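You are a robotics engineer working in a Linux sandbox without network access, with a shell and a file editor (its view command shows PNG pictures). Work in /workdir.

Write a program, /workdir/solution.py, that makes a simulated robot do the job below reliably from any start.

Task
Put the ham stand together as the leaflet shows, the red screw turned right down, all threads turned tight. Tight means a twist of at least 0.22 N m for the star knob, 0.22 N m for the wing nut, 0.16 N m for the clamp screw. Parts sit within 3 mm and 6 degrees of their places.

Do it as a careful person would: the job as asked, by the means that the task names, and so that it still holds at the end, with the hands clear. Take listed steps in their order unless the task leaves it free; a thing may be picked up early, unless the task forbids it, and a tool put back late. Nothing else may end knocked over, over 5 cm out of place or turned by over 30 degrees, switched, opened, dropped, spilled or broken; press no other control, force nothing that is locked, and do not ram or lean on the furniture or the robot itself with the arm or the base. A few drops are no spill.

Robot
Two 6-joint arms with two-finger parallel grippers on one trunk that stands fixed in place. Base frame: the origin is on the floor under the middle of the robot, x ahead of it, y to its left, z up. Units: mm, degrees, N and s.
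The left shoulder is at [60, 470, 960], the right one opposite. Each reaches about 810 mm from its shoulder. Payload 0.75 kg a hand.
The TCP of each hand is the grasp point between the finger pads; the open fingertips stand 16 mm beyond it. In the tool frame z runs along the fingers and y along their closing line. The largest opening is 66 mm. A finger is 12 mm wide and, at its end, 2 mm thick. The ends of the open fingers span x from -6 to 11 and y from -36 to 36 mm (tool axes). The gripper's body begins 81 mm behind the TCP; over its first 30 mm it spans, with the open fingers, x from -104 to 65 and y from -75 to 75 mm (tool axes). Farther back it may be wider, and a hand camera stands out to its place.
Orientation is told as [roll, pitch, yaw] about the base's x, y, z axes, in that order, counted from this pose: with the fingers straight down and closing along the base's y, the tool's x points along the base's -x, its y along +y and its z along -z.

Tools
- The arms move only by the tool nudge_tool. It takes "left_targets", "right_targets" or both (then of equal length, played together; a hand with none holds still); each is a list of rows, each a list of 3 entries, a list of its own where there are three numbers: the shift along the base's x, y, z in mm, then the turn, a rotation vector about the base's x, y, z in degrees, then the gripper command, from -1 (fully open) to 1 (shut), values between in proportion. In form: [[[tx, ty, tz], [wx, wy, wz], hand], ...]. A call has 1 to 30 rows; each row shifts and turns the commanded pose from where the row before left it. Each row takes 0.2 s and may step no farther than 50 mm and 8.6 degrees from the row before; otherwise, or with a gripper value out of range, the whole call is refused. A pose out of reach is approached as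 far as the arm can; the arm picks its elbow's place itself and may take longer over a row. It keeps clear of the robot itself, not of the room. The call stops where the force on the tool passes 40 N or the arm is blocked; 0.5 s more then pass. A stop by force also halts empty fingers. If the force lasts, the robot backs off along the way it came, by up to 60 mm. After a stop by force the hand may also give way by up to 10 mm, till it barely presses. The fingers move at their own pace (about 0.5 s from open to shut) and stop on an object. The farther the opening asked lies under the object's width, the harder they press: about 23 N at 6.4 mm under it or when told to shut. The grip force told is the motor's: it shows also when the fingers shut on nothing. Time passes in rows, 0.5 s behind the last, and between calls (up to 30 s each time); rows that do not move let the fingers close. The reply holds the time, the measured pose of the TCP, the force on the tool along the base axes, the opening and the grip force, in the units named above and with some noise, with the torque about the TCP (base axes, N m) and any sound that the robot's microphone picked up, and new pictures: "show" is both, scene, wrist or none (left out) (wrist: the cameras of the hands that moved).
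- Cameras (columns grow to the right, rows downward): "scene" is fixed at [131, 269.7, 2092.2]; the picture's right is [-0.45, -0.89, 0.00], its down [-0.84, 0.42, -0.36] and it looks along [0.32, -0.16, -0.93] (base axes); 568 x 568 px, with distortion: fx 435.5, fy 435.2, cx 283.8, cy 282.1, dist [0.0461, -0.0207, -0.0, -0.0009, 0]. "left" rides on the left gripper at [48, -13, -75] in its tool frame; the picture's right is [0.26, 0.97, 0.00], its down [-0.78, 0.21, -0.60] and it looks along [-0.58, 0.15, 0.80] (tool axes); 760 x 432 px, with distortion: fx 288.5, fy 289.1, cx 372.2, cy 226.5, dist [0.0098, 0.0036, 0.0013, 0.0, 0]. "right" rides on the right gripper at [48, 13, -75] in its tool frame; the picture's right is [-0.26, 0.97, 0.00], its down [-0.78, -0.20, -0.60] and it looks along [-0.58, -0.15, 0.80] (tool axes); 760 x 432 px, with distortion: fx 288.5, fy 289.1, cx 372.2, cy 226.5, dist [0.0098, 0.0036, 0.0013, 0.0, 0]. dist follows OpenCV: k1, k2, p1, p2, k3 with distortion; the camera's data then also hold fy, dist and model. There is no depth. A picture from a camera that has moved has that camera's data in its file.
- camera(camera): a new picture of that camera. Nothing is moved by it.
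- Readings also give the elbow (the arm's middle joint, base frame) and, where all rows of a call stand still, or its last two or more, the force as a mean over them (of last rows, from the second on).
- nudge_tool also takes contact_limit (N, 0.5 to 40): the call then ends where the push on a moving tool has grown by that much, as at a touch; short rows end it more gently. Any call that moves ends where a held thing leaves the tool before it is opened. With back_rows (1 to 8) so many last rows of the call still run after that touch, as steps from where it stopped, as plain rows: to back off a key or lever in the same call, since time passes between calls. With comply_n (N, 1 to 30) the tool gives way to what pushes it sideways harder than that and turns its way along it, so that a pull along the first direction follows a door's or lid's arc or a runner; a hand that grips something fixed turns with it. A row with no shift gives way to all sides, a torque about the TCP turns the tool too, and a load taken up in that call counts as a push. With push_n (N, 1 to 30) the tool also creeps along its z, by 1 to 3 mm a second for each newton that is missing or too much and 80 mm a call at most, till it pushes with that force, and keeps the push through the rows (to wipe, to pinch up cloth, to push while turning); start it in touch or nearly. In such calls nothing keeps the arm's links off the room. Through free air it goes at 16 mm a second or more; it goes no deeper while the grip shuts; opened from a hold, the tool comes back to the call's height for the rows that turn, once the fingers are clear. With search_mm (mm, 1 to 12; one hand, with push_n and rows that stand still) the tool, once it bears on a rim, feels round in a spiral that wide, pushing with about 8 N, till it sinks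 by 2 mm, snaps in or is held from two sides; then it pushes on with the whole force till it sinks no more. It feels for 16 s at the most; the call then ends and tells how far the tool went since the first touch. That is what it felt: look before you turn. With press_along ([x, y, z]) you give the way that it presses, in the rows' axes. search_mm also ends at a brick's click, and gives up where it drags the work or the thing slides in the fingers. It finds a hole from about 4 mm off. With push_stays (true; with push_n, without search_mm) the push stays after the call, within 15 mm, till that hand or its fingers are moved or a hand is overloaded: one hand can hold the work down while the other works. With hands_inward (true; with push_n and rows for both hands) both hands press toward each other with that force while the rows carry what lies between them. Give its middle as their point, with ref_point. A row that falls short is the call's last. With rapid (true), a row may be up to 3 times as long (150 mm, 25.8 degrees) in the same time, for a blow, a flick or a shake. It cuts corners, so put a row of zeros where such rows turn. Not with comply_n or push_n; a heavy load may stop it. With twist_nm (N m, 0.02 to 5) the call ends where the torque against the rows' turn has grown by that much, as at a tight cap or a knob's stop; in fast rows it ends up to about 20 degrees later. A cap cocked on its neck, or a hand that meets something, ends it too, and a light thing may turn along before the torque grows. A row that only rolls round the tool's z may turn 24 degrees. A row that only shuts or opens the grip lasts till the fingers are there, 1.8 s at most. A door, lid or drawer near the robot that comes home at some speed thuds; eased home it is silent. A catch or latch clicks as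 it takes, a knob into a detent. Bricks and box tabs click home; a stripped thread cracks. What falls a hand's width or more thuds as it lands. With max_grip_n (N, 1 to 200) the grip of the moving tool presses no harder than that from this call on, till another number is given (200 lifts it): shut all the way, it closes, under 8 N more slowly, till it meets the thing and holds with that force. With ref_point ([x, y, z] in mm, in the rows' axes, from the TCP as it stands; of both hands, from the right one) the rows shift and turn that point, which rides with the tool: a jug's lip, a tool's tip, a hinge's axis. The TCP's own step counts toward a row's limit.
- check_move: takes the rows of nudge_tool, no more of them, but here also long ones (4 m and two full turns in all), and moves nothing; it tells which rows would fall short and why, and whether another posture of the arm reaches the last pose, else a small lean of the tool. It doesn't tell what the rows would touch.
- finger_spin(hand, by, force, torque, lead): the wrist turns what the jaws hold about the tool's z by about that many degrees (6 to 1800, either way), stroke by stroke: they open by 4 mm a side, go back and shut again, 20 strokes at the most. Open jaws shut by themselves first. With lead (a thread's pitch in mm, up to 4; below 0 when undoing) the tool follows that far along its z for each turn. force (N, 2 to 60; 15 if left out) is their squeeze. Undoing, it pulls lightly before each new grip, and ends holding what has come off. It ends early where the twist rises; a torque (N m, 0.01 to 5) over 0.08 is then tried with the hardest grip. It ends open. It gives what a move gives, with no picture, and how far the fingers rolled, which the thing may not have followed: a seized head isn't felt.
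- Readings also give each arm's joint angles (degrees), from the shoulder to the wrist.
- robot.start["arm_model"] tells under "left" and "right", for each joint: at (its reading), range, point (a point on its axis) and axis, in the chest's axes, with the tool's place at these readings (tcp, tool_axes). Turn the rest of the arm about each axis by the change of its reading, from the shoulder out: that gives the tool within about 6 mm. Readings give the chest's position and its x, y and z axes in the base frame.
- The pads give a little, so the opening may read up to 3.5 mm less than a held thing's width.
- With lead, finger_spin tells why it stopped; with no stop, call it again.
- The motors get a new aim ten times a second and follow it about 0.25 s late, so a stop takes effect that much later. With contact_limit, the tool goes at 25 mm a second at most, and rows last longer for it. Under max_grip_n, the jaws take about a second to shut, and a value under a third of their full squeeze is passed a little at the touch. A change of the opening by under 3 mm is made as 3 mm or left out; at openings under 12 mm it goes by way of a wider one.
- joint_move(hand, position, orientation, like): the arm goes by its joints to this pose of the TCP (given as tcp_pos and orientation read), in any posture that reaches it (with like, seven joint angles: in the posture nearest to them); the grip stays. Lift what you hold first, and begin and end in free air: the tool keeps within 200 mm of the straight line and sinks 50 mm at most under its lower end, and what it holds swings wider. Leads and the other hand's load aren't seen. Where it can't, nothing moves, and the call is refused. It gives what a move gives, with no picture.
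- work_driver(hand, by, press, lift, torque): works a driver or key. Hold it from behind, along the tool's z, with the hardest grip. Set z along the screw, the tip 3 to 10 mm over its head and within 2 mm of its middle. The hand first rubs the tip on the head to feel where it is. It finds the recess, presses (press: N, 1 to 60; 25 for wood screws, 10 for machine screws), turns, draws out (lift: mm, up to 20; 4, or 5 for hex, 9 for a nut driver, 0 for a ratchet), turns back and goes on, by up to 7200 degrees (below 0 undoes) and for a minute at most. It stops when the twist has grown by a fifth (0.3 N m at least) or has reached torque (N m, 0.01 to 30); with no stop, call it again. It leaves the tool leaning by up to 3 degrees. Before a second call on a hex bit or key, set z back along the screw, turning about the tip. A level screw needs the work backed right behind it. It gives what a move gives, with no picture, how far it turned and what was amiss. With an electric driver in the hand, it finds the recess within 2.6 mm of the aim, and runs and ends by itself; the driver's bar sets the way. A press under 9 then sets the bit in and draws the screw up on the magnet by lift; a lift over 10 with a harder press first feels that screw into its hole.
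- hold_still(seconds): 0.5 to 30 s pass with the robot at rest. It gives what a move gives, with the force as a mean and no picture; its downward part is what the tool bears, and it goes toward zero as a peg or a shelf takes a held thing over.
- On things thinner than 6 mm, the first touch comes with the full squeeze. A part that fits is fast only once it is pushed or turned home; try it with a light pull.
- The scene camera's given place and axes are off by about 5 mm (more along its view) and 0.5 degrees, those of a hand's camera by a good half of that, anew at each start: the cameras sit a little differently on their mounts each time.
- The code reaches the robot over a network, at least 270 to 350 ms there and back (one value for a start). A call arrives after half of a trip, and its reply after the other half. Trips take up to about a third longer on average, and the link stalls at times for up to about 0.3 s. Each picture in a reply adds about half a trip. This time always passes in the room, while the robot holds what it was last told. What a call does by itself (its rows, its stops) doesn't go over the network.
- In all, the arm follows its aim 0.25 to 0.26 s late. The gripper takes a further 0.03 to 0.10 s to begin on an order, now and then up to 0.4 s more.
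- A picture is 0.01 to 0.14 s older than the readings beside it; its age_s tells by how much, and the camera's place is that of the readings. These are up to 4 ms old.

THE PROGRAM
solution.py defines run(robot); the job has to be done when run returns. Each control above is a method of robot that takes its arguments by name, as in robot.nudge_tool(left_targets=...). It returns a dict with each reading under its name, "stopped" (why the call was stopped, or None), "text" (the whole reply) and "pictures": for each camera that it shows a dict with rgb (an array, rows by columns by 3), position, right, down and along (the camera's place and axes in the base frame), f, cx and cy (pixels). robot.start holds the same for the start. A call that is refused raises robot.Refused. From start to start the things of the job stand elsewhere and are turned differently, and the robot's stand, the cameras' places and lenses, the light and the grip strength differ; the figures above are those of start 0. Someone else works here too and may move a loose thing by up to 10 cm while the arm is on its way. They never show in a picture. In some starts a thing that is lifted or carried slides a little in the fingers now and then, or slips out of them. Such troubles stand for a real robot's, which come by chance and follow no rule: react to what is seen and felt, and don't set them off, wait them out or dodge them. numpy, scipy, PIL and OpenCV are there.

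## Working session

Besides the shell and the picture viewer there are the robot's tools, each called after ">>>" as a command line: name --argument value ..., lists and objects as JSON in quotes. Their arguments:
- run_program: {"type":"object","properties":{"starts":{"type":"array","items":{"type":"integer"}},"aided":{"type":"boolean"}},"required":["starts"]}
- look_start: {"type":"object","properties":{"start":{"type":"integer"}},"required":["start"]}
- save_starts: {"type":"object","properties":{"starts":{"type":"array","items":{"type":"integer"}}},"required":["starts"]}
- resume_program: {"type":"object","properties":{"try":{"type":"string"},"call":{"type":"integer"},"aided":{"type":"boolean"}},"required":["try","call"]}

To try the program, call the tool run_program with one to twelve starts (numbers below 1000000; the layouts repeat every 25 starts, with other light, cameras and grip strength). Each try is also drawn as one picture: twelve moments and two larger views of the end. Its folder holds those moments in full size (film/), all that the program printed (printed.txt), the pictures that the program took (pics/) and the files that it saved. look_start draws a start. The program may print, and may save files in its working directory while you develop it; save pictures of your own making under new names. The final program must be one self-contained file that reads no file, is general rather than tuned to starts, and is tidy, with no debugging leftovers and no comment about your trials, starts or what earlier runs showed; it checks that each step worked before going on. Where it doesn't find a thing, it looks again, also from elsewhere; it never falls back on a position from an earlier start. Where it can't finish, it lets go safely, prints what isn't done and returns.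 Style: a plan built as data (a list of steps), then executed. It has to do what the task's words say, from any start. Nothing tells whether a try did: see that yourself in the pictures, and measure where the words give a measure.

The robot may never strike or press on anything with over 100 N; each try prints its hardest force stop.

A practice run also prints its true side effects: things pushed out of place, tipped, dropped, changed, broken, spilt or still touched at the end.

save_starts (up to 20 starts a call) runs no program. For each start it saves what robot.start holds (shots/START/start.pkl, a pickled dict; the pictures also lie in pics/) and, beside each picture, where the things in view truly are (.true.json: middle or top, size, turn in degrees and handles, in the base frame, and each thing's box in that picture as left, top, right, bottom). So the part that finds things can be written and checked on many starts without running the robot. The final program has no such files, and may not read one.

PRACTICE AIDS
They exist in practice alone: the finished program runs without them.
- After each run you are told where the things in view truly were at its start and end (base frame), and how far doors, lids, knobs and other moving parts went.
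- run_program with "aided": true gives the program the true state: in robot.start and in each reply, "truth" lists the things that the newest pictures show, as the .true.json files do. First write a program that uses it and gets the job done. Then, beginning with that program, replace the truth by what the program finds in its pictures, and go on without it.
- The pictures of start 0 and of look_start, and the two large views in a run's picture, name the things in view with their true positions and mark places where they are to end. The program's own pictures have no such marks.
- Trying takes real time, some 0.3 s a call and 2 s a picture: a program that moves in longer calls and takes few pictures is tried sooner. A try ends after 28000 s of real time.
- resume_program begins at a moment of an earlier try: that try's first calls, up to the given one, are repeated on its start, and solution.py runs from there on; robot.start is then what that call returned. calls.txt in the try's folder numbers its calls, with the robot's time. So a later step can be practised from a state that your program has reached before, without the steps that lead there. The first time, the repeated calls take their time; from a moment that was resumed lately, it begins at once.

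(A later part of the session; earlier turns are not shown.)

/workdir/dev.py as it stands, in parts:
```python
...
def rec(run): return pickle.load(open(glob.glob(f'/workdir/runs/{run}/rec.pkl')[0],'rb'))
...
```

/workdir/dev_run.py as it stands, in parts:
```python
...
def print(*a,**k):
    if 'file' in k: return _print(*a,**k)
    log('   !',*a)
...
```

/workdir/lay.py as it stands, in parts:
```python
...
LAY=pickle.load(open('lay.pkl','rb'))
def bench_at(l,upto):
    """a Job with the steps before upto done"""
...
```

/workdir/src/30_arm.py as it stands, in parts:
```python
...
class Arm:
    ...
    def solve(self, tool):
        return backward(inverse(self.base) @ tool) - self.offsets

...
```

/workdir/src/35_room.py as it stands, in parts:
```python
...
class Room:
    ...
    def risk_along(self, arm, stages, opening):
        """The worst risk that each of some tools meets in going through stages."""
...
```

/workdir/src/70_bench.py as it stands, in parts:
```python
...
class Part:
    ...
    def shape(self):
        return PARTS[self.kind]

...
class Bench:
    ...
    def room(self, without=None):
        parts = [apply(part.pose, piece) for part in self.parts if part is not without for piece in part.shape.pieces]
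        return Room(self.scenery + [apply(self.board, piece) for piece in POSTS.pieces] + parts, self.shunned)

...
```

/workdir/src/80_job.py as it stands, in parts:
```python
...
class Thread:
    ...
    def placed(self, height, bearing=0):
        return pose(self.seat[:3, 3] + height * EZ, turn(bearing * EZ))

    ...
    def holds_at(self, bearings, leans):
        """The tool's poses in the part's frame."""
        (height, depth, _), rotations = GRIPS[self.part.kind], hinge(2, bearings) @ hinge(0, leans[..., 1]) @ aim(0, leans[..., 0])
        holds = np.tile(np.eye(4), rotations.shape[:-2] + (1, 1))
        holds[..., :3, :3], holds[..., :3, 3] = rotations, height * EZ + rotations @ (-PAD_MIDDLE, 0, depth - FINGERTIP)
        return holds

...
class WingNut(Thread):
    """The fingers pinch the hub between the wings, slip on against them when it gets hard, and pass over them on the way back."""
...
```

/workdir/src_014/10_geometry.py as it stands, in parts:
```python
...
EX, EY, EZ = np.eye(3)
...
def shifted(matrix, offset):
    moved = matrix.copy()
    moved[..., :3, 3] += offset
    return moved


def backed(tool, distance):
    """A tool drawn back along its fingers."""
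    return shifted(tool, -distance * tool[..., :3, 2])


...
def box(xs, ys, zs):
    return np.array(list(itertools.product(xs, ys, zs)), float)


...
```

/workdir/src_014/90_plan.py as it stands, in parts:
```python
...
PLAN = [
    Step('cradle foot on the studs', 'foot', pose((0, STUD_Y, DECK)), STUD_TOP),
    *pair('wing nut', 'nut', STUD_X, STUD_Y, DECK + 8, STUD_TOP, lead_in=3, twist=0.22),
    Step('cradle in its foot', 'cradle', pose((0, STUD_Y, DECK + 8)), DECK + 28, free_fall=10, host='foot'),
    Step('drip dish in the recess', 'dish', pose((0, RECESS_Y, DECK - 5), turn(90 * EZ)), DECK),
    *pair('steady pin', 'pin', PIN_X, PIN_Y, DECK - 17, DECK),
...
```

```bash
cd /workdir; for s in 10 18; do echo == $s; awk '/STEP 1/{p=1} /STEP 3/{p=0} p' runs/023_start$s/log.txt | cut -c1-150 | grep -v "hold v\|locate.*True" | grep -v "board.*\] *yaw" | head -52; done
```

```text
== 10
[133 330] STEP 1 far wing nut
[141 355]   pick right at [-123. -116.    8.] cost 19.9 pinch 1 tilt 23 hold (2.5 14.5 5.0|-0 127 -127)
[162 384]   put down (-73.5 -390.8 13.9|34 20 58) fall 0.00 cost 20.6
[164 389]   let go at (-71.4 -390.3 16.3|34 19 58) F [-3.6 -1.1  8.4]
[171 403]   pick right at [ -66. -389.   19.] cost 8.2 pinch 0 tilt 22 hold (7.1 0.0 17.1|-0 -158 -0)
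[184 433]   enter True calls 3 tilt 25 off (-0.8 1.0 -4.8|0 -0 -0) F [-1.3 -0.4  5.6]
[186 436]   let go at (45.7 -146.3 51.7|-2 -0 150) F [-3.5 -5.1  2.4]
[193 449]   confirm v64 True 0.88/0.89 (0.1 -0.1 10.4|-1 2 147) truth-165.7-171.5-53.6 tilt 90/0
[194 451] CHECKPOINT next [1] cpu 60 mem 335
[194 451]   turning right tilt [20. 21. 16. 20. 25. 22. 20.] slant [  0.  -7. -15. -13.   0.   0.   0.] elbow [45. 42. 35. 40. 44. 49. 42.] span 195.0
[195 454]    ! stopped in row 9 (right hand): the force on the tool passed its limit at 40 N (the readings are from after the stop); the commanded pos
[195 454]    ! far wing nut: stopped in row 9 (right hand): the force on the tool passed its limit at 40 N (the readings are from after the stop); the
[207 482]   confirm v70 True 0.46/0.67 (-2.1 1.7 9.6|0 1 147) truth-165.7-171.3-52.9 tilt 90/0
[208 484] CHECKPOINT next [1] cpu 62 mem 335
[208 484]   turning right tilt [20. 19. 16. 20. 25. 20. 20.] slant [  0.  -7. -15. -13.   0.   0.   0.] elbow [46. 39. 36. 41. 44. 45. 43.] span 195.0
[216 505]   stroke  5 to 157 False open 13.90 M 0.02 F [ -9.7 -10.2  -2.2] [ 0.5  0.1 -0.8] [-4.3  0.7 -0.6]  
[224 524]   stroke  2 to 51 False open 0.00 M 0.00 F [6.  5.9 3.2] [-0.3 -0.8  1.2] [0.7 2.9 4.2] stopped ht hand): the held
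[230 533]   blocked 9 [-0.9 -0.5  6.4]
[232 535]   thread v71 z 8.8->11.3 yaw -61->-41 0.48/0.79 truth-165.7-171.3-54.7 tilt 90/0
[239 550]   stroke  6 to 150 False open 0.00 M -0.01 F [-4.2 -6.1  0.1] [-0.3  1.   4.7] [ 1.8 -1.8  3.5]  
[242 559]   thread v72 z 10.8->10.7 yaw 169->141 0.82/0.86 truth-165.7-171.3-54.1 tilt 90/0
[248 569]   blocked 6 [ -1.1   0.2 -10.5]
[250 571]   thread v73 z 10.7->11.4 yaw 141->140 0.58/0.79 truth-165.7-171.3-54.8 tilt 90/0
[253 578]   stroke  6 to 24 False open 0.00 M 0.00 F [5.4 7.4 3.5] [ 0.1  0.2 -0.1] [-0.   0.9  1.9] stopped t hand): the held 
[262 595]   stroke  9 to 127 False open 0.00 M -0.00 F [-4.9 -6.3 -1.3] [-1.4 -0.2  4. ] [-0.3 -2.4  3.7]  
[265 606]   blocked 2 [-0.3 -1.2 11.6]
[267 608]   thread v74 z 10.9->10.9 yaw -12->-12 0.09/0.42 truth-170.7-171.3-54.2 tilt 90/0
[268 610]   blocked 2 [-0.4  1.3 13. ]
[270 612]   thread v75 z 10.9->10.9 yaw -12->-12 0.06/0.42 truth-170.7-171.3-54.2 tilt 90/0
[271 615]   blocked 2 [-2.4  0.1 11.5]
[273 617]   thread v76 z 10.9->10.9 yaw -12->-12 0.09/0.40 truth-170.7-171.3-54.2 tilt 90/0
[274 620]   blocked 2 [-2.6  2.3 13.9]
[276 622]   thread v77 z 10.9->10.9 yaw -12->-12 0.09/0.43 truth-170.7-171.3-54.2 tilt 90/0
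[277 625]   blocked 2 [ 0.2  0.2 11.6]
[279 626]   thread v78 z 10.9->10.9 yaw -12->-12 0.11/0.41 truth-170.7-171.3-54.2 tilt 90/0
[280 629]   blocked 2 [-0.9  0.4 14.1]
[282 631]   thread v79 z 10.9->10.9 yaw -12->-12 0.10/0.38 truth-170.7-171.3-54.2 tilt 90/0
[291 646]   stroke  2 to 72 True open 4.20 M -0.14 F [-4.6 -3.5  0.4] [ 1.6 -0.5 -0.9] [  0.1  -7.9 -11.9] stopped ht hand): the torq
[292 652]   stroke slow 2 to 99 False open 3.70 M 0.23 F [1.2 0.8 0.3] [  0.1  -7.9 -11.9] [-4.5 -1.3 -9.5]  
[295 661]   stroke  15 to 80 False open 3.10 M 0.09 F [-7.4 -3.6 -3.1] [-0.7  0.4 -0.3] [-14.4  12.5  -1.6]  
[306 683]   stroke  2 to 48 False open 0.00 M -0.04 F [4.4 5.6 5.2] [ 0.  -2.1  1.9] [-4.2  1.1  4.1] stopped ht hand): the held
[308 685]   thread v80 z 10.1->16.5 yaw 121->-151 0.29/0.70 truth-170.7-171.3-59.9 tilt 90/0
[343 781]    ! far wing nut: it is not to be seen on its thread
[347 788]   board [0. 0. 0.] REBASED (1.1 -18.0 -2.2|-0 -0 0) yaw 0.00
[347 788]   confirm v83 True 0.67/0.85 (0.2 -0.7 10.3|-1 2 -163) truth-170.0-174.0-53.1 tilt 90/0
[348 791] CHECKPOINT next [1] cpu 66 mem 336
[348 791]   turning right tilt [30. 25. 25. 24. 21. 22. 25.] slant [ 0.  3.  0.  5. 20. 17.  3.] elbow [39. 45. 47. 36. 40. 37. 39.] span 195.00 h 10.
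[354 805]   stroke  7 to 73 False open 0.00 M -0.05 F [2.  1.3 2. ] [-0.5 -0.4  1.3] [-0.4  1.   1.3] stopped ht hand): the held
[356 814]   blocked 0 [ 3.3  0.8 12.2]
[358 815]   thread v84 z 10.1->9.2 yaw 123->173 0.59/0.84 truth-170.0-174.0-52.0 tilt 90/0
[364 826]   blocked 10 [ 0.9 -0.4  8.5]
[366 828]   thread v85 z 9.2->7.3 yaw 173->170 0.46/0.74 truth-170.0-174.0-50.1 tilt 90/0
== 18
[150 381] STEP 1 far wing nut
[159 410]   pick right at [-108. -142.   16.] cost 20.0 pinch 1 tilt 4 hold (2.5 17.5 5.0|89 -18 -18)
[175 434]   put down (-74.4 -390.5 12.5|28 5 79) fall 0.00 cost 14.9
[177 438]   let go at (-74.4 -390.5 9.6|28 5 79) F [-1.5  0.7  2.9]
[185 454]   pick right at [ -77. -384.   18.] cost 6.8 pinch 0 tilt 5 hold (4.1 0.0 18.6|-0 -173 -0)
[192 467]   put down (-75.0 -390.0 8.0|0 0 140) fall 3.00 cost 14.6
[194 471]   let go at (-75.3 -388.4 11.2|0 -0 140) F [ 0.3 -0.2  1.1]
[202 487]   pick right at [ -74. -388.   18.] cost 6.4 pinch 0 tilt 7 hold (4.1 0.0 18.6|-0 -173 -0)
[209 501]   put down (-75.0 -390.0 8.0|-0 -0 -120) fall 3.00 cost 14.5
[211 504]   let go at (-75.8 -389.5 10.9|-0 0 -120) F [0.6 0.9 1.4]
[219 520]   pick right at [ -75. -389.   18.] cost 6.4 pinch 0 tilt 10 hold (4.1 0.0 18.6|-0 -173 -0)
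[243 555]   enter True calls 10 tilt 8 off (0.4 -0.2 -4.6|-1 -0 -0) F [-3.1 -2.7  2.2]
[245 559]   let go at (42.5 -145.6 47.6|-1 -1 139) F [-1.9 -2.9 -1.3]
[252 570]   confirm v81 True 0.88/0.86 (-0.0 -0.2 7.9|-0 0 -39) truth+1.3+1.0-0.3 tilt 0/0
[253 572] CHECKPOINT next [1] cpu 68 mem 337
[253 572]   turning right tilt [ 5.  6.  7. 10. 10. 10. 10.] slant [-5. -5. -3.  0.  0.  0.  0.] elbow [43. 44. 46. 50. 54. 53. 47.] span 195.00 h 7.9
[270 640]   thread v82 z 5.3->5.6 yaw -45->-51 0.75/0.79 truth+1.3+1.0+0.0 tilt 0/0
[287 704]   thread v83 z 3.1->3.3 yaw -49->-51 0.80/0.77 truth+0.3+1.0-0.6 tilt 0/0
[312 778]   thread v84 z 0.8->0.9 yaw -49->-6 0.69/0.78 truth+1.3+1.0-0.3 tilt 0/0
[318 789]   stroke  0 to 31 True open 14.90 M -0.07 F [1.  0.4 0.9] [ 0.5  0.1 -0.7] [-0.8  1.2 -1.5] stopped t hand): the torqu
[319 796]   stroke slow 0 to 58 True open 15.70 M 1.01 F [ 0.6 -1.3  2.7] [-0.8  1.2 -1.5] [-1.6  1.7 -1. ]  
[321 799]   thread v85 z 0.7->0.7 yaw -64->-35 0.65/0.79 truth+0.3+1.0-0.1 tilt 0/0
[326 809]   stroke  0 to 45 True open 14.20 M -0.07 F [-3.9 -1.7  0.5] [-0.2  0.4 -0.9] [ 0.1 -1.   0.2] stopped t hand): the torqu
[327 817]   stroke slow 0 to 72 True open 16.70 M 1.26 F [4.8 3.3 0.3] [ 0.1 -1.   0.2] [-1.4  2.2  1.4]  
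[335 829]   confirm v87 True 0.59/0.78 (0.1 -0.2 -0.7|-1 0 -46) truth+1.0+0.1+0.7 tilt 0/0
[336 831] CHECKPOINT next [2] cpu 71 mem 338
[336 831] STEP 2 near wing nut
[345 853]   pick right at [ 121. -518.    8.] cost 28.3 pinch 1 tilt 26 hold (7.1 15.6 5.0|-23 -115 115)
[358 872]    ! stopped in row 7 (right hand): the held thing left the tool; the commanded pose is now the measured one {} travel go
[358 872]    ! near wing nut: stopped in row 7 (right hand): the held thing left the tool; the commanded pose is now the measured one
[360 873]    ! near wing nut: the part has slipped out of the fingers
[368 888] spot 4 views; odd [('nut', array([ 228., -254.,   51.]), 'truth-184.6+108.9+0.5 tilt 0/53')] missing []
[368 888]    ! near wing nut: there is no place to look at the part from
[368 888]    ! near wing nut: there is no place to look at the part from
[368 888]    ! near wing nut: there is no place to look at the part from
[368 888]    ! near wing nut: there is no place to look at the part from
[368 888]    ! near wing nut: there is no place to look at the part from
[368 888]    ! near wing nut: there is no place to look at the part from
[368 888]    ! near wing nut: there is no place to look at the part from
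[368 888]    ! near wing nut: there is no place to look at the part from
[368 888]    ! near wing nut: there is no place to look at the part from
[368 888]    ! near wing nut: there is no place to look at the part from
[368 888]    ! near wing nut: there is no place to look at the part from
[368 888]    ! near wing nut: there is no place to look at the part from
[368 888]    ! near wing nut: there is no place to look at the part from
[368 888]    ! near wing nut: there is no place to look at the part from
[368 888]    ! near wing nut: there is no place to look at the part from
[368 888]    ! near wing nut: there is no place to look at the part from
[368 888]    ! near wing nut: there is no place to look at the part from
[368 888]    ! near wing nut: there is no place to look at the part from
[368 888] FAILED GiveUp('too many tries')  ['run', 'do']
[370 908] CHECKPOINT next [3] cpu 92 mem 374
```

```bash
cd /workdir; cat calls.py; python calls.py 023_start10 183 198 | cut -c1-220; grep -n "" runs/023_start18/log.txt | awk '/STEP 5/{p=1} p' | cut -c1-170 | uniq -f3 | head -30
```

```text
from dev import *
R=rec(sys.argv[1]); a,b=map(int,sys.argv[2:4])
for n,name,k,r in R['log']:
    if a<=n<=b:
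        if name=='camera': print(n,'cam',[s['no'] for s in R['shots'] if s['n']==n]); continue
        h='right' if 'right_targets' in k else 'left'; rows=k[h+'_targets']
        print(n,len(rows),np.sum([x[0] for x in rows],0).round(1),np.sum([x[1] for x in rows],0).round(),'->',np.array(r[h+'_tcp_pos'])-R['WB'],r[h+'_orientation'],'F',r[h+'_ft_force'],r[h+'_opening'],r['stopped'] and r['stopped'][:20] or '')
183 1 [-1.8 -0.5 -1.2] [-0.  1. -0.] -> [  32.3 -129.7   80.7] [-2.6, 29.8, -161.7] F [-0.1, 1.0, 1.2] 15.0 
184 6 [ 0.9  0.4 -8.8] [ 0. -0.  0.] -> [  33.4 -130.6   73.5] [-2.5, 29.7, -161.8] F [-1.3, -0.4, 5.6] 13.9 
185 cam [62]
186 6 [-0.5  6.2  4.6] [  3.   1. -29.] -> [  35.8 -127.2   76.7] [-5.6, 29.0, 167.7] F [-3.5, -5.1, 2.4] 13.9 
187 1 [ 1.8 -2.  11.4] [ 1. -1.  0.] -> [  35.8 -127.8   73.6] [-4.9, 28.4, 167.8] F [-0.4, -1.2, -4.9] 13.9 
188 1 [0 0 0] [0 0 0] -> [  36.3 -127.3   69.5] [-4.7, 28.4, 168.2] F [-0.4, -0.5, -1.2] 29.1 
189 6 [-16.    3.4  26.6] [-0.  0.  0.] -> [  21.3 -126.2  106.8] [-5.2, 28.9, 167.7] F [-4.3, -5.2, -1.5] 29.1 
190 6 [-18.5 -13.6   6.8] [-3.  8. 24.] -> [   1.7 -134.1  104.7] [-2.0, 19.7, -166.1] F [5.7, 7.5, 2.1] 29.1 
191 cam [63]
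192 23 [49.  -9.3 -2.7] [ 38.  59. -82.] -> [  49.1 -144.8  101.6] [-1.6, -44.2, 102.2] F [-2.8, -1.5, -1.7] 29.1 
193 cam [64]
194 1 [0 0 0] [0 0 0] -> [-322.7  533.7  256.4] [0.2, -0.5, 60.2] F [-0.1, 0.3, 0.7] 66.0 
195 18 [-32.4  13.1  22.3] [-41. -55.  52.] -> [  -7.7 -164.    91.2] [-3.1, -15.8, 129.5] F [6.5, 4.6, 0.5] 26.0 stopped in row 9 (ri
196 11 [54.1 27.8  1.7] [ 26.  14. -24.] -> [  47.6 -139.8  110.3] [-4.3, -44.9, 103.5] F [1.2, 0.7, 1.4] 26.0 
197 cam [65]
198 14 [-25.5  -1.7  23.6] [-25.  10. -71.] -> [  23.9 -138.8  117.3] [0.1, -20.7, 29.1] F [4.9, 5.8, 3.1] 26.0 
136:[471 1140] STEP 5 far steady pin
137:[477 1159]   board [-1.4 -0.  -0. ]  yaw -0.18
138:[479 1166]   locate v127 True moved 2.3 0.91/0.64 truth+1.0-0.4-0.6 tilt 0/2
139:[481 1173]   locate v128 True moved 0.5 0.84/0.71 truth+1.0-0.4-0.2 tilt 0/2
140:[481 1173]   pick right at [  69. -325.   46.] cost 0.3 pinch 0 tilt 44 hold (-2.5 0.0 52.0|0 135 0)
141:[489 1183]   hold v129 open 10.8/12.0 shift(tool) [ 0.5 -0.2  0.3] [ 0. -0. -0.] 0.73/0.61 truth+0.4+0.1+1.3 tilt 2/1
142:[491 1190]   hold v130 open 10.8/12.0 shift(tool) [0.3 0.3 0.2] [-0.  0.  0.] 0.81/0.79 truth-0.0+0.0+0.9 tilt 1/0
143:[491 1190]   board [-1.4 -0.  -0. ]  yaw -0.18
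144:[501 1203]   enter True calls 10 tilt 44 off (-1.4 -0.8 -8.6|1 1 -1) F [1.8 2.7 1.1]
145:[504 1207]   hold v131 open 10.8/12.0 shift(tool) [-1.2  0.2 -0.7] [-0.  0.  0.] 0.33/0.54 truth+0.5-0.1-0.2 tilt 4/2
146:[504 1207]   lower True fall 0.00 z 74 73
147:[504 1207]   let go at (51.9 -62.3 18.2|1 1 -1) F [2.6 3.6 5.2]
148:[511 1218]   board [-1.7  1.3 -0.3]  yaw -0.09
149:[515 1227]   board [-1.5  1.5  0.1]  yaw -0.34
150:[515 1227]   locate v135 False moved 0.0 0.22/0.34 truth+1.6+0.2+1.0 tilt 0/0
151:[515 1227]    ! far steady pin: the part is not where it was
152:[523 1243] spot 4 views; odd [('pin', array([  66., -268.,   55.]), 'truth+3.9-1.7-9.3 tilt 0/21')] missing []
153:[525 1248]   locate v140 True moved 41.1 0.82/0.77 truth-3.3+0.8-9.7 tilt 0/112
154:[527 1253]   locate v141 True moved 39.1 0.76/0.75 truth+1.8-0.0+2.5 tilt 0/174
155:[527 1253]    ! far steady pin: there is no place to look at the part from
156:[529 1256]   locate v142 True moved 4.9 0.84/0.81 truth+2.5+1.2+1.4 tilt 0/175
157:[531 1261]   locate v143 True moved 4.8 0.78/0.83 truth+1.1-0.2+1.1 tilt 0/180
158:[531 1261]   pick right at [  69. -270.   45.] cost 2.6 pinch 0 tilt 45 hold (-2.5 0.0 52.0|0 135 0)
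159:[543 1275]   hold v144 open 10.4/12.0 shift(tool) [-0.5  0.4 -0. ] [-0. -1.  0.] 0.68/0.76 truth+0.9+0.8+1.0 tilt 1/1
160:[545 1278]   hold v145 open 10.6/12.0 shift(tool) [ 0.5 -0.3  0.1] [ 0.  1. -0.] 0.58/0.79 truth+1.0+1.0+0.8 tilt 1/1
161:[545 1278]   board [-1.3 -0.1 -0.1]  yaw -0.10
162:[567 1311]   enter False calls 22 tilt 40 off (0.8 -1.7 2.9|8 4 -4) F [11.7 -2.  13.2]
163:[570 1314]   hold v146 open 10.8/12.0 shift(tool) [-4.6  0.   2.5] [  0. -18.  -0.] 0.50/0.51 truth-0.1+0.8+0.8 tilt 13/13
164:[572 1317]   hold v147 open 10.8/12.0 shift(tool) [0.6 0.2 0.4] [-0. -1.  0.] 0.57/0.40 truth+2.7+0.4+0.8 tilt 9/0
165:[572 1317]   board [-1.7 -0.  -0.1]  yaw -0.19
```

```bash
cd /workdir; cat > cj.py <<'E'
from dev import *
R=rec(sys.argv[1]); a,b=map(int,sys.argv[2:4])
for n,name,k,r in R['log']:
    if a<=n<=b and name!='camera':
        h='right' if 'right_targets' in k else 'left'; rows=k[h+'_targets']
        q=np.array(r[h+'_joint angles'])
        print(n,len(rows),np.sum([x[0] for x in rows],0).round(1),'->',(np.array(r[h+'_tcp_pos'])-R['WB']).round(1),q[[0,1,3,4,5,6]],'F',r[h+'_ft_force'],r[h+'_opening'],r['stopped'] and r['stopped'][:20] or '', r['clock'])
        if len(sys.argv)>4 and n==int(sys.argv[4]):
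            for x in rows: print('     ',np.round(x[0],1),np.round(x[1],1))
            print(r['text'][:900])
E
python cj.py 023_start10 180 196 195| cut -c1-900
```

```text
180 25 [ 13.  119.6  13.4] -> [  31.3 -131.1  104.4] [  48.6   38.1   48.6  -13.7   65.9 -148.2] F [-4.7, -6.7, -1.8] 15.0  426.6
182 5 [  4.6  -4.2 -28.3] -> [  33.3 -129.5   82.4] [  48.5   38.8   51.6  -13.9   62.5 -147.2] F [0.1, -0.6, 1.8] 15.0  429.5
183 1 [-1.8 -0.5 -1.2] -> [  32.3 -129.7   80.7] [  48.5   38.8   51.7  -13.7   62.6 -147.1] F [-0.1, 1.0, 1.2] 15.0  430.6
184 6 [ 0.9  0.4 -8.8] -> [  33.4 -130.6   73.5] [  48.4   39.    52.6  -13.9   61.6 -146.8] F [-1.3, -0.4, 5.6] 13.9  432.8
186 6 [-0.5  6.2  4.6] -> [  35.8 -127.2   76.7] [  51.7   50.6   30.6  -23.4   80.7 -117.3] F [-3.5, -5.1, 2.4] 13.9  435.8
187 1 [ 1.8 -2.  11.4] -> [  35.8 -127.8   73.6] [  51.6   51.7   28.9  -23.1   82.1 -117.8] F [-0.4, -1.2, -4.9] 13.9  437.0
188 1 [0 0 0] -> [  36.3 -127.3   69.5] [  51.6   51.7   29.5  -23.1   81.4 -117.8] F [-0.4, -0.5, -1.2] 29.1  438.3
189 6 [-16.    3.4  26.6] -> [  21.3 -126.2  106.8] [  53.    50.2   25.3  -23.6   86.7 -118.5] F [-4.3, -5.2, -1.5] 29.1  440.4
190 6 [-18.5 -13.6   6.8] -> [   1.7 -134.1  104.7] [  49.6   42.4   37.8   -9.8   82.5 -144.9] F [5.7, 7.5, 2.1] 29.1  442.5
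192 23 [49.  -9.3 -2.7] -> [  49.1 -144.8  101.6] [ 30.7  49.8  33.2  41.3  81.  -71.7] F [-2.8, -1.5, -1.7] 29.1  448.6
194 1 [0 0 0] -> [-322.7  533.7  256.4] [-60.9 -29.4  98.8  -0.2 110.1  -0.9] F [-0.1, 0.3, 0.7] 66.0  450.6
195 18 [-32.4  13.1  22.3] -> [  -7.7 -164.    91.2] [ 39.6  51.6  22.4  16.1 102.3 -85.5] F [6.5, 4.6, 0.5] 26.0 stopped in row 9 (ri 453.7
      [-9.8  1.7  0.5] [-3.1 -3.2  4. ]
      [-9.8  1.7  0.5] [-3.1 -3.2  4. ]
      [-7.5 -2.3  6.4] [-2.9 -3.1  3.2]
      [-7.5 -2.3  6.4] [-2.9 -3.1  3.2]
      [-5.9 -3.   0.5] [-3.3 -2.3  2.9]
      [-5.9 -3.   0.5] [-3.3 -2.3  2.9]
      [-5.1 -3.8  2. ] [-3.3 -2.1  2.6]
      [-5.1 -3.8  2. ] [-3.3 -2.1  2.6]
      [ 5.3  5.2 -7.5] [-2.7 -6.3  4.4]
      [ 2.8  2.6 -0.3] [-1.3 -3.4  2.5]
      [ 2.8  2.6 -0.3] [-1.3 -3.4  2.5]
      [2.6 2.6 0.8] [-1.5 -3.4  2.7]
      [2.6 2.6 0.8] [-1.5 -3.4  2.7]
      [2.3 2.8 2. ] [-1.7 -3.4  2.9]
      [2.3 2.8 2. ] [-1.7 -3.4  2.9]
      [2.3 3.7 3.4] [-2.3 -4.1  3.6]
      [1. 2. 2.] [-1.2 -2.   1.9]
      [0.3 0.7 0.7] [-0.4 -0.7  0.6]
clock: 453.7
left_tcp_pos: [150.3, 633.7, 1156.4]
left_orientation: [0.2, -0.5, 60.2]
left_ft_force: [0.2, -0.1, 0.9]
left_wrist_torque: [-0.02, 0.03, 0.01]
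left_opening: 66.0
left_grasp_force: 0.1
left_joint angles: [-60.9, -29.4, 0.0, 98.8, -0.2, 110.1, -0.9]
left_elbow: [13.9, 386.9, 1251.1]
right_tcp_pos: [465.3, -64.0, 991.2]
right_orientation: [-3.1, -15.8, 129.5]
right_ft_force: [6.5, 4.6, 0.5]
right_wrist_torque: [-0.02, 0.01, -0.01]
right_opening: 26.0
right_grasp_force: 0.0
right_joint angles: [39.6, 51.6, 0.0, 22.4, 16.1, 102.3, -85.5]
right_elbow: [269.1, -295.9, 1099.9]
right joints allow a turn about the tool's z of: [260.0, -90.0]
chest position: [0.0, -0.0, 960.0]
chest axes: [[1.0, 0.0, 0.0], [0.0, 1.0, 0.0], [0.0, 0.0, 1.0]]
stops so far: 1, the hardest at 40 N
stopped in row 9 (right hand): the force on the tool passed its limit at 40 N (the readings are from after the
196 11 [54.1 27.8  1.7] -> [  47.6 -139.8  110.3] [ 31.2  47.6  36.   41.4  78.2 -72.7] F [1.2, 0.7, 1.4] 26.0  456.8
```

```bash
cd /workdir; awk '/STEP 15/{p=1} p' runs/023_start13/log.txt | cut -c1-165 | grep -v "locate\|board\|hold v" | head -100
```

```text
[528 1139] STEP 15 far star knob
[537 1166]   pick left at [-110.  396.   21.] cost 0.3 pinch 0 tilt 60 hold (6.4 0.0 22.3|-0 -120 -0)
[553 1190]   enter True calls 9 tilt 60 off (-0.6 0.8 -6.0|1 0 0) F [ 4.9 -4.7  1.9]
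[555 1193]   let go at (46.3 156.1 199.9|0 0 97) F [-6.2  2.5 -1.9]
[562 1208]   confirm v151 True 0.65/0.83 (0.8 0.2 7.1|-1 -1 157) truth+0.1-0.6+0.5 tilt 0/0
[563 1210] CHECKPOINT next [15] cpu 100 mem 388
[563 1210]   turning left tilt [51. 48. 48. 55.] slant [0. 0. 0. 0.] elbow [26. 52. 51. 28.] span 90.00 h 7.1 to 0.0
[580 1256]   thread v152 z 5.9->6.0 yaw 158->159 0.76/0.86 truth+0.1-0.6+0.6 tilt 0/0
[583 1263]   stroke  0 to 90 False open 32.50 M -0.03 F [-7.6  1.8 -0.3] [-0.   0.8 -3.7] [-0.5 -0.2 -4.1]  
[586 1272]   stroke  0 to 90 False open 28.40 M -0.03 F [-5.3  2.2  0.9] [ 0.4 -0.2  5.6] [-0.5 -1.3  5.2]  
[592 1292]   thread v153 z 4.8->5.0 yaw 160->159 0.72/0.84 truth+1.1-0.6-0.4 tilt 0/0
[596 1306]   stroke  0 to 90 False open 28.40 M 0.02 F [-6.2  0.2 -0.9] [ 0.9 -0.5 -3.5] [-0.2 -1.2 -3.9]  
[610 1334]   thread v154 z 3.7->3.7 yaw 160->159 0.54/0.74 truth+0.1-0.6-0.2 tilt 0/0
[612 1340]   stroke  0 to 90 False open 32.50 M -0.08 F [-3.9  1.3  1.2] [0.2 0.4 7.4] [-0.5 -0.2  7. ]  
[615 1350]   stroke  0 to 90 False open 28.40 M 0.23 F [-6.1  2.1  0.3] [ 0.6  0.7 -1.1] [-0.4 -1.  -1.5]  
[623 1372]   thread v155 z 2.5->2.4 yaw 160->159 0.60/0.87 truth+0.1-0.6+0.2 tilt 0/0
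[632 1405]   thread v156 z 1.2->1.2 yaw 162->158 0.59/0.85 truth+0.1-0.6+0.4 tilt 0/0
[640 1435]   stroke  0 to 84 True open 28.40 M -0.16 F [ 4.  -0.7  3.6] [-0.3  0.  -1.7] [-0.1 -0.4 -1.2] stopped t hand): the torqu
[641 1437]   stroke slow 0 to 87 True open 28.40 M 0.36 F [-9.   3.   0.8] [-0.1 -0.4 -1.2] [-0.2 -0.4 -1.1]  
[643 1441]   thread v157 z 0.0->0.0 yaw 162->163 0.56/0.85 truth+0.1-0.6-0.4 tilt 0/0
[644 1444]   stroke  0 to 3 True open 31.30 M -0.24 F [ 1.   1.7 -0.1] [-0.7 -0.2 -1.7] [ 0.5 -0.1  0.2] stopped  hand): the torque
[645 1450]   stroke slow 0 to 31 False open 28.40 M 0.21 F [ 5.3 -5.6  4.5] [ 0.5 -0.1  0.2] [ 1.  -0.5 -1.1]  
[649 1456]   stroke  0 to -0 True open 32.50 M -0.27 F [-2.6  4.7 -1.6] [ 0.3 -0.5 -1.8] [ 0.5 -0.2 -2.2] stopped  hand): the torque
[650 1462]   stroke slow 0 to 29 False open 28.40 M 0.10 F [ 6.8 -6.1  3.1] [ 0.5 -0.2 -2.2] [ 1.8 -0.8 -2.6]  
[654 1469]   stroke  0 to 2 True open 32.20 M -0.01 F [-0.3  3.4  0.6] [ 0.5  0.  -3.3] [ 1.   0.1 -3.5] stopped  hand): the torque
[655 1470]   stroke slow 0 to 2 True open 32.20 M -0.21 F [-1.8  2.9  0.1] [ 1.   0.1 -3.5] [ 1.   0.2 -3.6] stopped  hand): the torque
[657 1472]   thread v158 z 0.0->0.0 yaw 102->103 0.60/0.84 truth+0.1-0.6-0.4 tilt 0/0
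[664 1482]   stroke  0 to 32 True open 28.40 M -0.23 F [-0.8  3.1 -0.5] [ 0.1 -0.5  4.5] [-4.1  1.4  5.1] stopped  hand): the torque
[665 1488]   stroke slow 0 to 60 True open 31.90 M 0.39 F [-4.1  1.1  0.1] [-4.1  1.4  5.1] [ 1.3 -1.2  4.5]  
[667 1491]   thread v159 z 0.0->0.0 yaw 43->29 0.68/0.87 truth+1.1-0.6-0.4 tilt 0/0
[669 1495]   stroke  0 to 1 True open 32.20 M -0.11 F [-2.9  6.  -3.8] [ 0.4 -0.2 -0.9] [ 0.4 -0.2 -2.1] stopped  hand): the torque
[670 1501]   stroke slow 0 to 31 False open 29.90 M 0.01 F [ 6.8 -6.3  0.8] [ 0.4 -0.2 -2.1] [ 2.3 -1.4 -1.8]  
[673 1506]   stroke  0 to 0 True open 32.20 M 0.06 F [-2.3  5.4 -4.1] [ 0.1 -0.7 -1.9] [ 0.6 -0.1 -1.7] stopped  hand): the torque
[674 1512]   stroke slow 0 to 29 False open 30.70 M -0.02 F [ 7.  -6.1  3. ] [ 0.6 -0.1 -1.7] [ 1.2 -0.8 -1.8]  
[677 1517]   stroke  0 to 0 True open 31.90 M 0.03 F [-3.3  3.7 -4. ] [ 0.2  0.2 -0. ] [1.3 0.2 0.4] stopped  hand): the torque
[678 1524]   stroke slow 0 to 29 False open 31.00 M 0.03 F [ 2.4 -3.9  3.8] [1.3 0.2 0.4] [-0.1 -0.1 -0.6]  
[681 1528]   stroke  0 to 0 True open 31.90 M -0.02 F [-3.   3.8 -0.4] [ 0.7  0.2 -0. ] [ 0.6  0.  -0.2] stopped  hand): the torque
[682 1534]   stroke slow 0 to 29 False open 31.00 M 0.00 F [ 2.8 -3.8  3.6] [ 0.6  0.  -0.2] [ 0.2 -0.  -1. ]  
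[684 1537]   thread v160 z 0.0->0.0 yaw -90->-94 0.70/0.83 truth+1.1-0.6-0.4 tilt 0/0
[690 1545]   stroke  0 to 1 True open 32.20 M 0.01 F [-2.6  4.2 -2.4] [-0.5  0.2 -1.5] [ 0.1 -0.1 -2.4] stopped  hand): the torque
[691 1551]   stroke slow 0 to 30 False open 30.70 M 0.07 F [ 7.4 -7.7  3.4] [ 0.1 -0.1 -2.4] [ 1.9 -0.9 -2.6]  
[694 1557]   stroke  0 to 0 True open 31.60 M 0.11 F [-1.9  3.9 -3.4] [ 0.5 -0.1 -0.6] [ 0.6  0.  -0.6] stopped  hand): the torque
[695 1563]   stroke slow 0 to 29 False open 31.30 M 0.04 F [ 3.8 -3.8  3. ] [ 0.6  0.  -0.6] [ 0.1 -0.2 -1.3]  
[698 1568]   stroke  0 to 1 True open 31.60 M 0.03 F [-2.4  4.5 -2.3] [ 0.7 -0.3 -0.7] [ 1.1  0.  -0.7] stopped  hand): the torque
[699 1577]   stroke slow 0 to 30 False open 31.30 M 0.07 F [ 2.4 -3.7  3.9] [ 1.1  0.  -0.7] [ 0.1 -0.1 -1.7]  
[703 1584]   stroke  0 to 1 True open 31.60 M 0.07 F [-1.4  3.9 -3.3] [ 0.1  0.4 -0.2] [-0.1  0.2 -0.4] stopped  hand): the torque
[704 1590]   stroke slow 0 to 30 False open 31.30 M 0.11 F [ 2.9 -4.5  2.3] [-0.1  0.2 -0.4] [ 0.5 -0.1 -0.9]  
[706 1592]   thread v161 z 0.0->0.0 yaw 147->143 0.65/0.84 truth+1.1-0.6-0.4 tilt 0/0
[707 1594]   stroke  0 to -0 True open 31.30 M -0.05 F [-1.7  4.9 -0.2] [-0.3 -0.7 -1.5] [ 0.6 -0.  -1.3] stopped  hand): the torque
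[708 1597]   stroke slow 0 to 2 True open 31.30 M -0.02 F [-3.2  4.8 -2. ] [ 0.6 -0.  -1.3] [ 0.7 -0.1 -1.4] stopped  hand): the torque
[710 1598]   thread v162 z 0.0->0.0 yaw 141->142 0.67/0.85 truth+1.1-0.6-0.4 tilt 0/0
[711 1601]   stroke  0 to 1 True open 31.30 M -0.07 F [-2.6  4.3 -2.9] [-0.7 -0.3 -1.7] [-0.4  0.  -1.1] stopped  hand): the torque
[712 1610]   stroke slow 0 to 30 False open 31.60 M 0.24 F [ 2.5 -3.2  2.3] [-0.4  0.  -1.1] [ 0.3 -0.2 -1.6]  
[715 1615]   stroke  0 to 0 True open 31.00 M 0.01 F [-2.6  4.2 -0.9] [0.  0.4 0.2] [0.5 0.2 0.2] stopped  hand): the torque
[716 1621]   stroke slow 0 to 29 False open 31.90 M 0.20 F [ 3.4 -3.5  3.4] [0.5 0.2 0.2] [-0.1 -0.1 -0.6]  
[719 1626]   stroke  0 to 0 True open 30.40 M 0.07 F [-1.9  2.9 -1.4] [0.4 0.1 0.3] [2.2 0.7 0.6] stopped  hand): the torque
[720 1632]   stroke slow 0 to 29 True open 29.90 M 0.44 F [ 12.4 -11.2   5.5] [2.2 0.7 0.6] [ 1.2 -3.7  4.3]  
[722 1634]   thread v163 z 0.0->0.1 yaw 54->56 0.77/0.88 truth+1.1-0.6-0.5 tilt 0/0
[724 1638]   stroke  0 to 0 True open 30.20 M 0.09 F [-2.5  4.6 -1.3] [-0.1  0.1  2.7] [1.  0.1 3. ] stopped  hand): the torque
[725 1644]   stroke slow 0 to 30 True open 30.20 M 0.36 F [ 13.1 -11.6   4.6] [1.  0.1 3. ] [ 2.9 -3.4  4.9]  
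[733 1656]   confirm v165 True 0.70/0.90 (-0.8 -1.1 -0.2|-0 0 17) truth-0.4-1.9-0.2 tilt 0/0
[734 1658] CHECKPOINT next [16] cpu 104 mem 388
[734 1658] STEP 16 near star knob
[742 1671]   pick left at [-50. 348.  22.] cost 0.2 pinch 0 tilt 53 hold (-3.2 0.0 27.1|0 128 0)
[768 1708]   enter True calls 5 tilt 53 off (-0.2 0.1 -5.3|-1 0 1) F [ 2.4 -5.4  2.8]
[770 1714]   let go at (-49.6 156.1 199.7|-0 0 -107) F [-6.2  4.2 -3.3]
[777 1723]   confirm v174 True 0.68/0.88 (0.6 -0.1 5.9|1 1 -105) truth+0.7-0.7+0.6 tilt 0/0
[778 1725] CHECKPOINT next [16] cpu 106 mem 388
[778 1725]   turning left tilt [40. 40. 40. 40. 47.] slant [0. 0. 0. 0. 0.] elbow [40. 64. 70. 60. 38.] span 120.00 h 5.9 to 0.0
[790 1769]   thread v175 z 4.3->4.8 yaw 136->137 0.81/0.91 truth+0.7-0.7+0.7 tilt 0/0
[800 1810]   thread v176 z 3.1->3.3 yaw 18->18 0.66/0.90 truth+0.7-0.7+0.2 tilt 0/0
[803 1824]   stroke  0 to 119 False open 28.40 M 0.20 F [-6.6  1.8  1.2] [0.4 0.3 0.3] [-0.8 -1.2  0.2]  
[807 1843]   stroke  0 to 119 False open 28.40 M 0.17 F [-6.1  1.7  0.3] [ 0.4  0.2 -0.2] [-0.7 -0.9 -0.3]  
[809 1849]   thread v177 z 1.7->1.7 yaw -100->-102 0.70/0.89 truth+0.7-0.7-0.2 tilt 0/0
[819 1889]   thread v178 z 0.0->0.2 yaw 140->137 0.73/0.89 truth+0.7-0.7+0.3 tilt 0/0
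[822 1903]   stroke  0 to 32 True open 28.40 M -0.16 F [1.4 0.9 0.1] [-0.7  0.1  0. ] [-0.5 -0.3  0.3] stopped  hand): the torque
[823 1910]   stroke slow 0 to 60 True open 29.30 M 0.53 F [-4.4  2.2  0.5] [-0.5 -0.3  0.3] [-0.2 -0.5 -0.1]  
[825 1913]   thread v179 z 0.0->0.0 yaw -42->-39 0.83/0.90 truth+0.7-0.7-0.5 tilt 0/0
[826 1915]   stroke  0 to 0 True open 29.30 M -0.06 F [ 0.1  3.4 -1.7] [-0.2  0.7 -1.7] [ 2.7  1.3 -1.2] stopped  hand): the torque
[827 1923]   stroke slow 0 to 29 True open 29.90 M 0.38 F [ 9.2 -9.2  2.4] [ 2.7  1.3 -1.2] [ 1.2 -2.7 -0.5]  
[835 1935]   confirm v181 True 0.69/0.89 (0.3 -0.9 -0.4|-3 -2 -41) truth-0.3-0.4-0.0 tilt 0/0
[836 1937] CHECKPOINT next [17] cpu 108 mem 388
[836 1937] STEP 17 red clamp screw
[850 1975]    ! red clamp screw: a pin beside it seems to have been moved
[866 2013] spot 4 views; odd [('cradle', array([ 145., -643.,   19.]), 'truth+1.6+0.1+0.1 tilt 90/89')] missing []
[866 2013]    ! red clamp screw: a cradle beside it seems to have been moved
[870 2024]   pick right at [  90. -433.   21.] cost 14.4 pinch 1 tilt 30 hold (0.0 -9.5 40.6|-91 -91 -52)
[891 2054]   put down (-30.8 16.3 46.3|-74 -62 62) fall 0.00 cost 10.3
[893 2058]   let go at (-30.8 18.3 46.4|-74 -63 62) F [1.8 3.4 9.4]
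[903 2089]   pick left at [-51.  22.  46.] cost 2.8 pinch 1 tilt 37 hold (0.0 6.0 45.8|96 96 -47)
[926 2128]   enter True calls 11 tilt 52 off (1.0 -0.0 -10.4|-1 -0 0) F [-1.2  1.7 -1.1]
[928 2131]   let go at (0.5 156.1 177.1|-1 -0 61) F [ 5.2 -6.2  0.9]
[935 2141]   confirm v206 True 0.86/0.88 (-0.2 -0.2 7.1|-0 1 56) 
[936 2144] CHECKPOINT next [17] cpu 123 mem 388
[936 2144]   turning left tilt [47. 36. 32.] slant [0. 0. 0.] elbow [32. 44. 40.] span 67.50 h 7.1 to 4.0
[946 2171]   stroke  0 to 67 False open 24.90 M 0.06 F [-3.3  0.2  0.7] [ 0.4 -0.5  5. ] [ 0.4 -1.3  5.2]  
[951 2183]   thread v207 z 6.2->6.1 yaw 147->129 0.63/0.81 
[960 2212]   thread v208 z 5.2->5.2 yaw -141->-109 0.71/0.83 
[970 2243]   thread v209 z 4.2->4.2 yaw -19->12 0.60/0.78 
[975 2255]   turning left tilt [47. 37.] slant [0. 0.] elbow [34. 48.] span 52.50 h 4.0 to 0.0
```

```bash
cd /workdir; export OPENBLAS_NUM_THREADS=1; cat lay.py | head -30; cat > tn1.py <<'E'
from lay import *
# feasible (bearing, tilt, slant) map for the far nut: best elbow by bearing for slant limits
for l in eval('[%s]'%sys.argv[1]):
    b=bench_at(l,2); st=PLAN[1]; st.part.pose=shifted(st.seat,7.5*EZ); T=WingNut(b,st); arm=b.arms[1]
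    leans=box(range(-60,61,5),range(-25,26,5),(0,))[:,:2]; B=np.arange(0,360,15)
    holds=T.holds_at(B[:,None],leans); room=b.room(st.part)
    low,high=(T.placed(up+T.give)@holds.reshape(-1,4,4) for up in (0,7.5))
    risk=room.risk_along(arm,[low,high,backed(high,34)],T.opening).reshape(holds.shape[:2])
    el=np.minimum(arm.solve(low)[:,2],arm.solve(backed(high,34))[:,2]).reshape(risk.shape); el[~(risk<12)]=0
    print('layout',l,LAY[l]['W'][:2].astype(int))
    for sl in (0,10,25):
        e=el*(abs(leans[:,1])<=sl); k=e.argmax(1)
        print('  sl%2d'%sl,' '.join('%2.0f/%-3.0f'%(e[i,j],leans[j,0]) if e[i,j] else '  .   ' for i,j in enumerate(k)))
E
python tn1.py 8,3,10,0,22,7
```

```text
from dev import *
if not os.path.exists('lay.pkl'):
    out={}
    for run in RUNS:
        D,arms,V=loadal(run); P=pickle.load(open(f'runs/{run}/parts1.pkl','rb')); TL=pickle.load(open(f'runs/{run}/leaf2.pkl','rb')); TL=pose(TL[:3,3]*(1,1,0),turn([0,0,turn_vector(TL)[2]]))
        if run.endswith('38'): P.remove([p for p in P if p['kind']=='yoke'][0])
        out[int(run[-2:])%25]=dict(W=D['W'],arms=[{k:v for k,v in a.__dict__.items() if k not in('robot','X')} for a in arms.values()],parts=[(p['kind'],p['pose'],p['truth']['tilt']) for p in P],TL=TL)
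    pickle.dump(out,open('lay.pkl','wb'))
LAY=pickle.load(open('lay.pkl','rb'))
def bench_at(l,upto):
    """a Job with the steps before upto done"""
    L=LAY[l]; b=Job.__new__(Job); b.arms=[]
    for d in L['arms']: a=Arm.__new__(Arm); a.__dict__.update(d); b.arms.append(a)
    b.parts=[Part(k,T) for k,T,t in L['parts']]; b.board=np.eye(4); b.scenery=[apply(L['TL'],LEAFLET_STAND)]; b.shunned=[]; b.busy=None
    for st in PLAN[:upto]:
        p=next((p for p in b.parts if p.kind==st.kind and not p.seated),None)
        if p is None: p=Part(st.kind,st.seat); b.parts.append(p)
        p.pose,p.seated=st.seat,True; st.part=p
    return b
layout 8 [473   0]
  sl 0 96/55  95/45  94/40  93/40  90/40  96/60  75/45  58/45  34/60  34/-30 58/-35 76/-40 93/-50 92/-40   .    84/-30 86/-35 91/-50 69/-35 50/-30 30/-45 39/40  61/40  79/45 
  sl10 100/55  102/50  99/45  101/50  94/50  96/60  84/45  71/45  53/30  55/-20 67/-25 82/-35 98/-50 100/-45   .    93/-40 89/-40 94/-50 80/-35 66/-30 53/-30 56/25  69/30  84/40 
  sl25 102/50  107/55  104/50  101/50  94/50  96/60  93/50  84/25  78/15  75/5   82/-15 92/-30 103/-50 103/-45 105/-50 101/-50 89/-40 94/-50 89/-35 85/-30 78/-10 77/5   84/20  92/40 
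layout 3 [473  50]
  sl 0 86/55  87/45  86/40  87/40  84/40  92/60  72/45  54/45  26/60    .    37/-35 63/-40 83/-50 83/-40 82/-35 77/-30 80/-35 87/-50 63/-35 41/-30   .      .    41/40  66/45 
  sl10 91/55  95/50  93/45  96/50  90/50  92/60  80/45  67/45  46/50  36/-20 53/-25 71/-35 89/-50 92/-45 88/-40 87/-40 83/-40 89/-50 75/-35 61/-30 46/-45 36/25  55/30  73/40 
  sl25 94/50  100/55  94/45  96/50  90/50  92/60  89/50  78/25  72/25  68/5   74/-15 83/-30 95/-45 96/-45 96/-45 96/-50 83/-40 89/-50 83/-35 80/-30 72/-25 69/5   75/20  82/40 
layout 10 [473 100]
  sl 0 74/55  77/45  77/40  79/40  77/40  87/60  65/45  46/45    .      .      .    46/-40 72/-50 73/-40 73/-35   .    72/-35 81/-50 56/-35 24/-30   .      .      .    50/45 
  sl10 80/55  86/50  85/45  89/50  84/50  87/60  73/45  61/45  37/55    .    32/-25 58/-35 79/-50 83/-45 81/-40   .    76/-40 84/-50 67/-35 52/-30 37/-45   .    35/30  60/40 
  sl25 84/50  91/55  88/45  89/50  84/50  87/60  83/50  71/45  64/25  58/5   63/-15 74/-30 86/-45 91/-50 88/-45 90/-50 76/-40 84/-50 76/-35 73/-30 64/-30 58/5   64/20  72/40 
layout 0 [523   0]
  sl 0 87/55  85/45  83/40  82/40  77/40  83/60  58/45  30/45    .      .    41/-35 65/-40 84/-50 82/-40   .    71/-30 73/-35 78/-50 50/-35   .      .      .    45/40  68/45 
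  sl10 91/55  93/50  93/50  90/50  82/50  83/60  70/45  52/45    .    34/-20 52/-25 71/-35 89/-50 90/-45   .    81/-40 76/-40 81/-50 65/-35 47/-30   .    36/25  55/30  73/40 
  sl25 93/50  94/50  94/50  90/50  82/50  83/60  80/50  70/25  64/5   60/5   70/-15 81/-30 93/-50 94/-45 95/-50 89/-50 76/-40 81/-50 76/-35 71/-30 64/-5  64/5   72/20  82/40 
layout 22 [523  50]
  sl 0 75/55  75/45  73/40  73/40  69/40  77/60  50/45    .      .      .      .    48/-40 73/-50 71/-40 69/-35   .    64/-35 71/-50 37/-35   .      .      .      .    53/45 
  sl10 81/55  84/50  85/50  83/50  75/50  77/60  62/45  42/45    .      .    29/-25 57/-35 79/-50 81/-45 69/-35 73/-40 68/-40 74/-50 56/-35 32/-30   .      .    35/30  60/40 
  sl25 83/50  89/55  87/50  83/50  75/50  77/60  73/50  61/25  53/15  48/5   58/-15 71/-30 84/-45 88/-50 88/-50 83/-50 68/-40 74/-50 68/-35 63/-30 53/-15 52/5   60/20  71/40 
layout 7 [573  50]
  sl 0 64/55  62/45  59/40  58/40  51/40  61/60    .      .      .      .      .      .    60/-50 57/-40   .    41/-30 45/-35 53/-50   .      .      .      .      .    30/45 
  sl10 70/55  72/50  73/50  69/50  59/50  61/60  39/45    .      .      .      .    38/-35 67/-50 68/-45   .    57/-40 50/-40 58/-50   .      .      .      .      .    43/40 
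  sl25 72/50  78/55  74/50  69/50  59/50  61/60  56/50  40/25    .      .    37/-15 56/-30 73/-50 77/-50 76/-50 69/-50 50/-40 58/-50 50/-35 42/-30   .      .    41/20  57/40 
```

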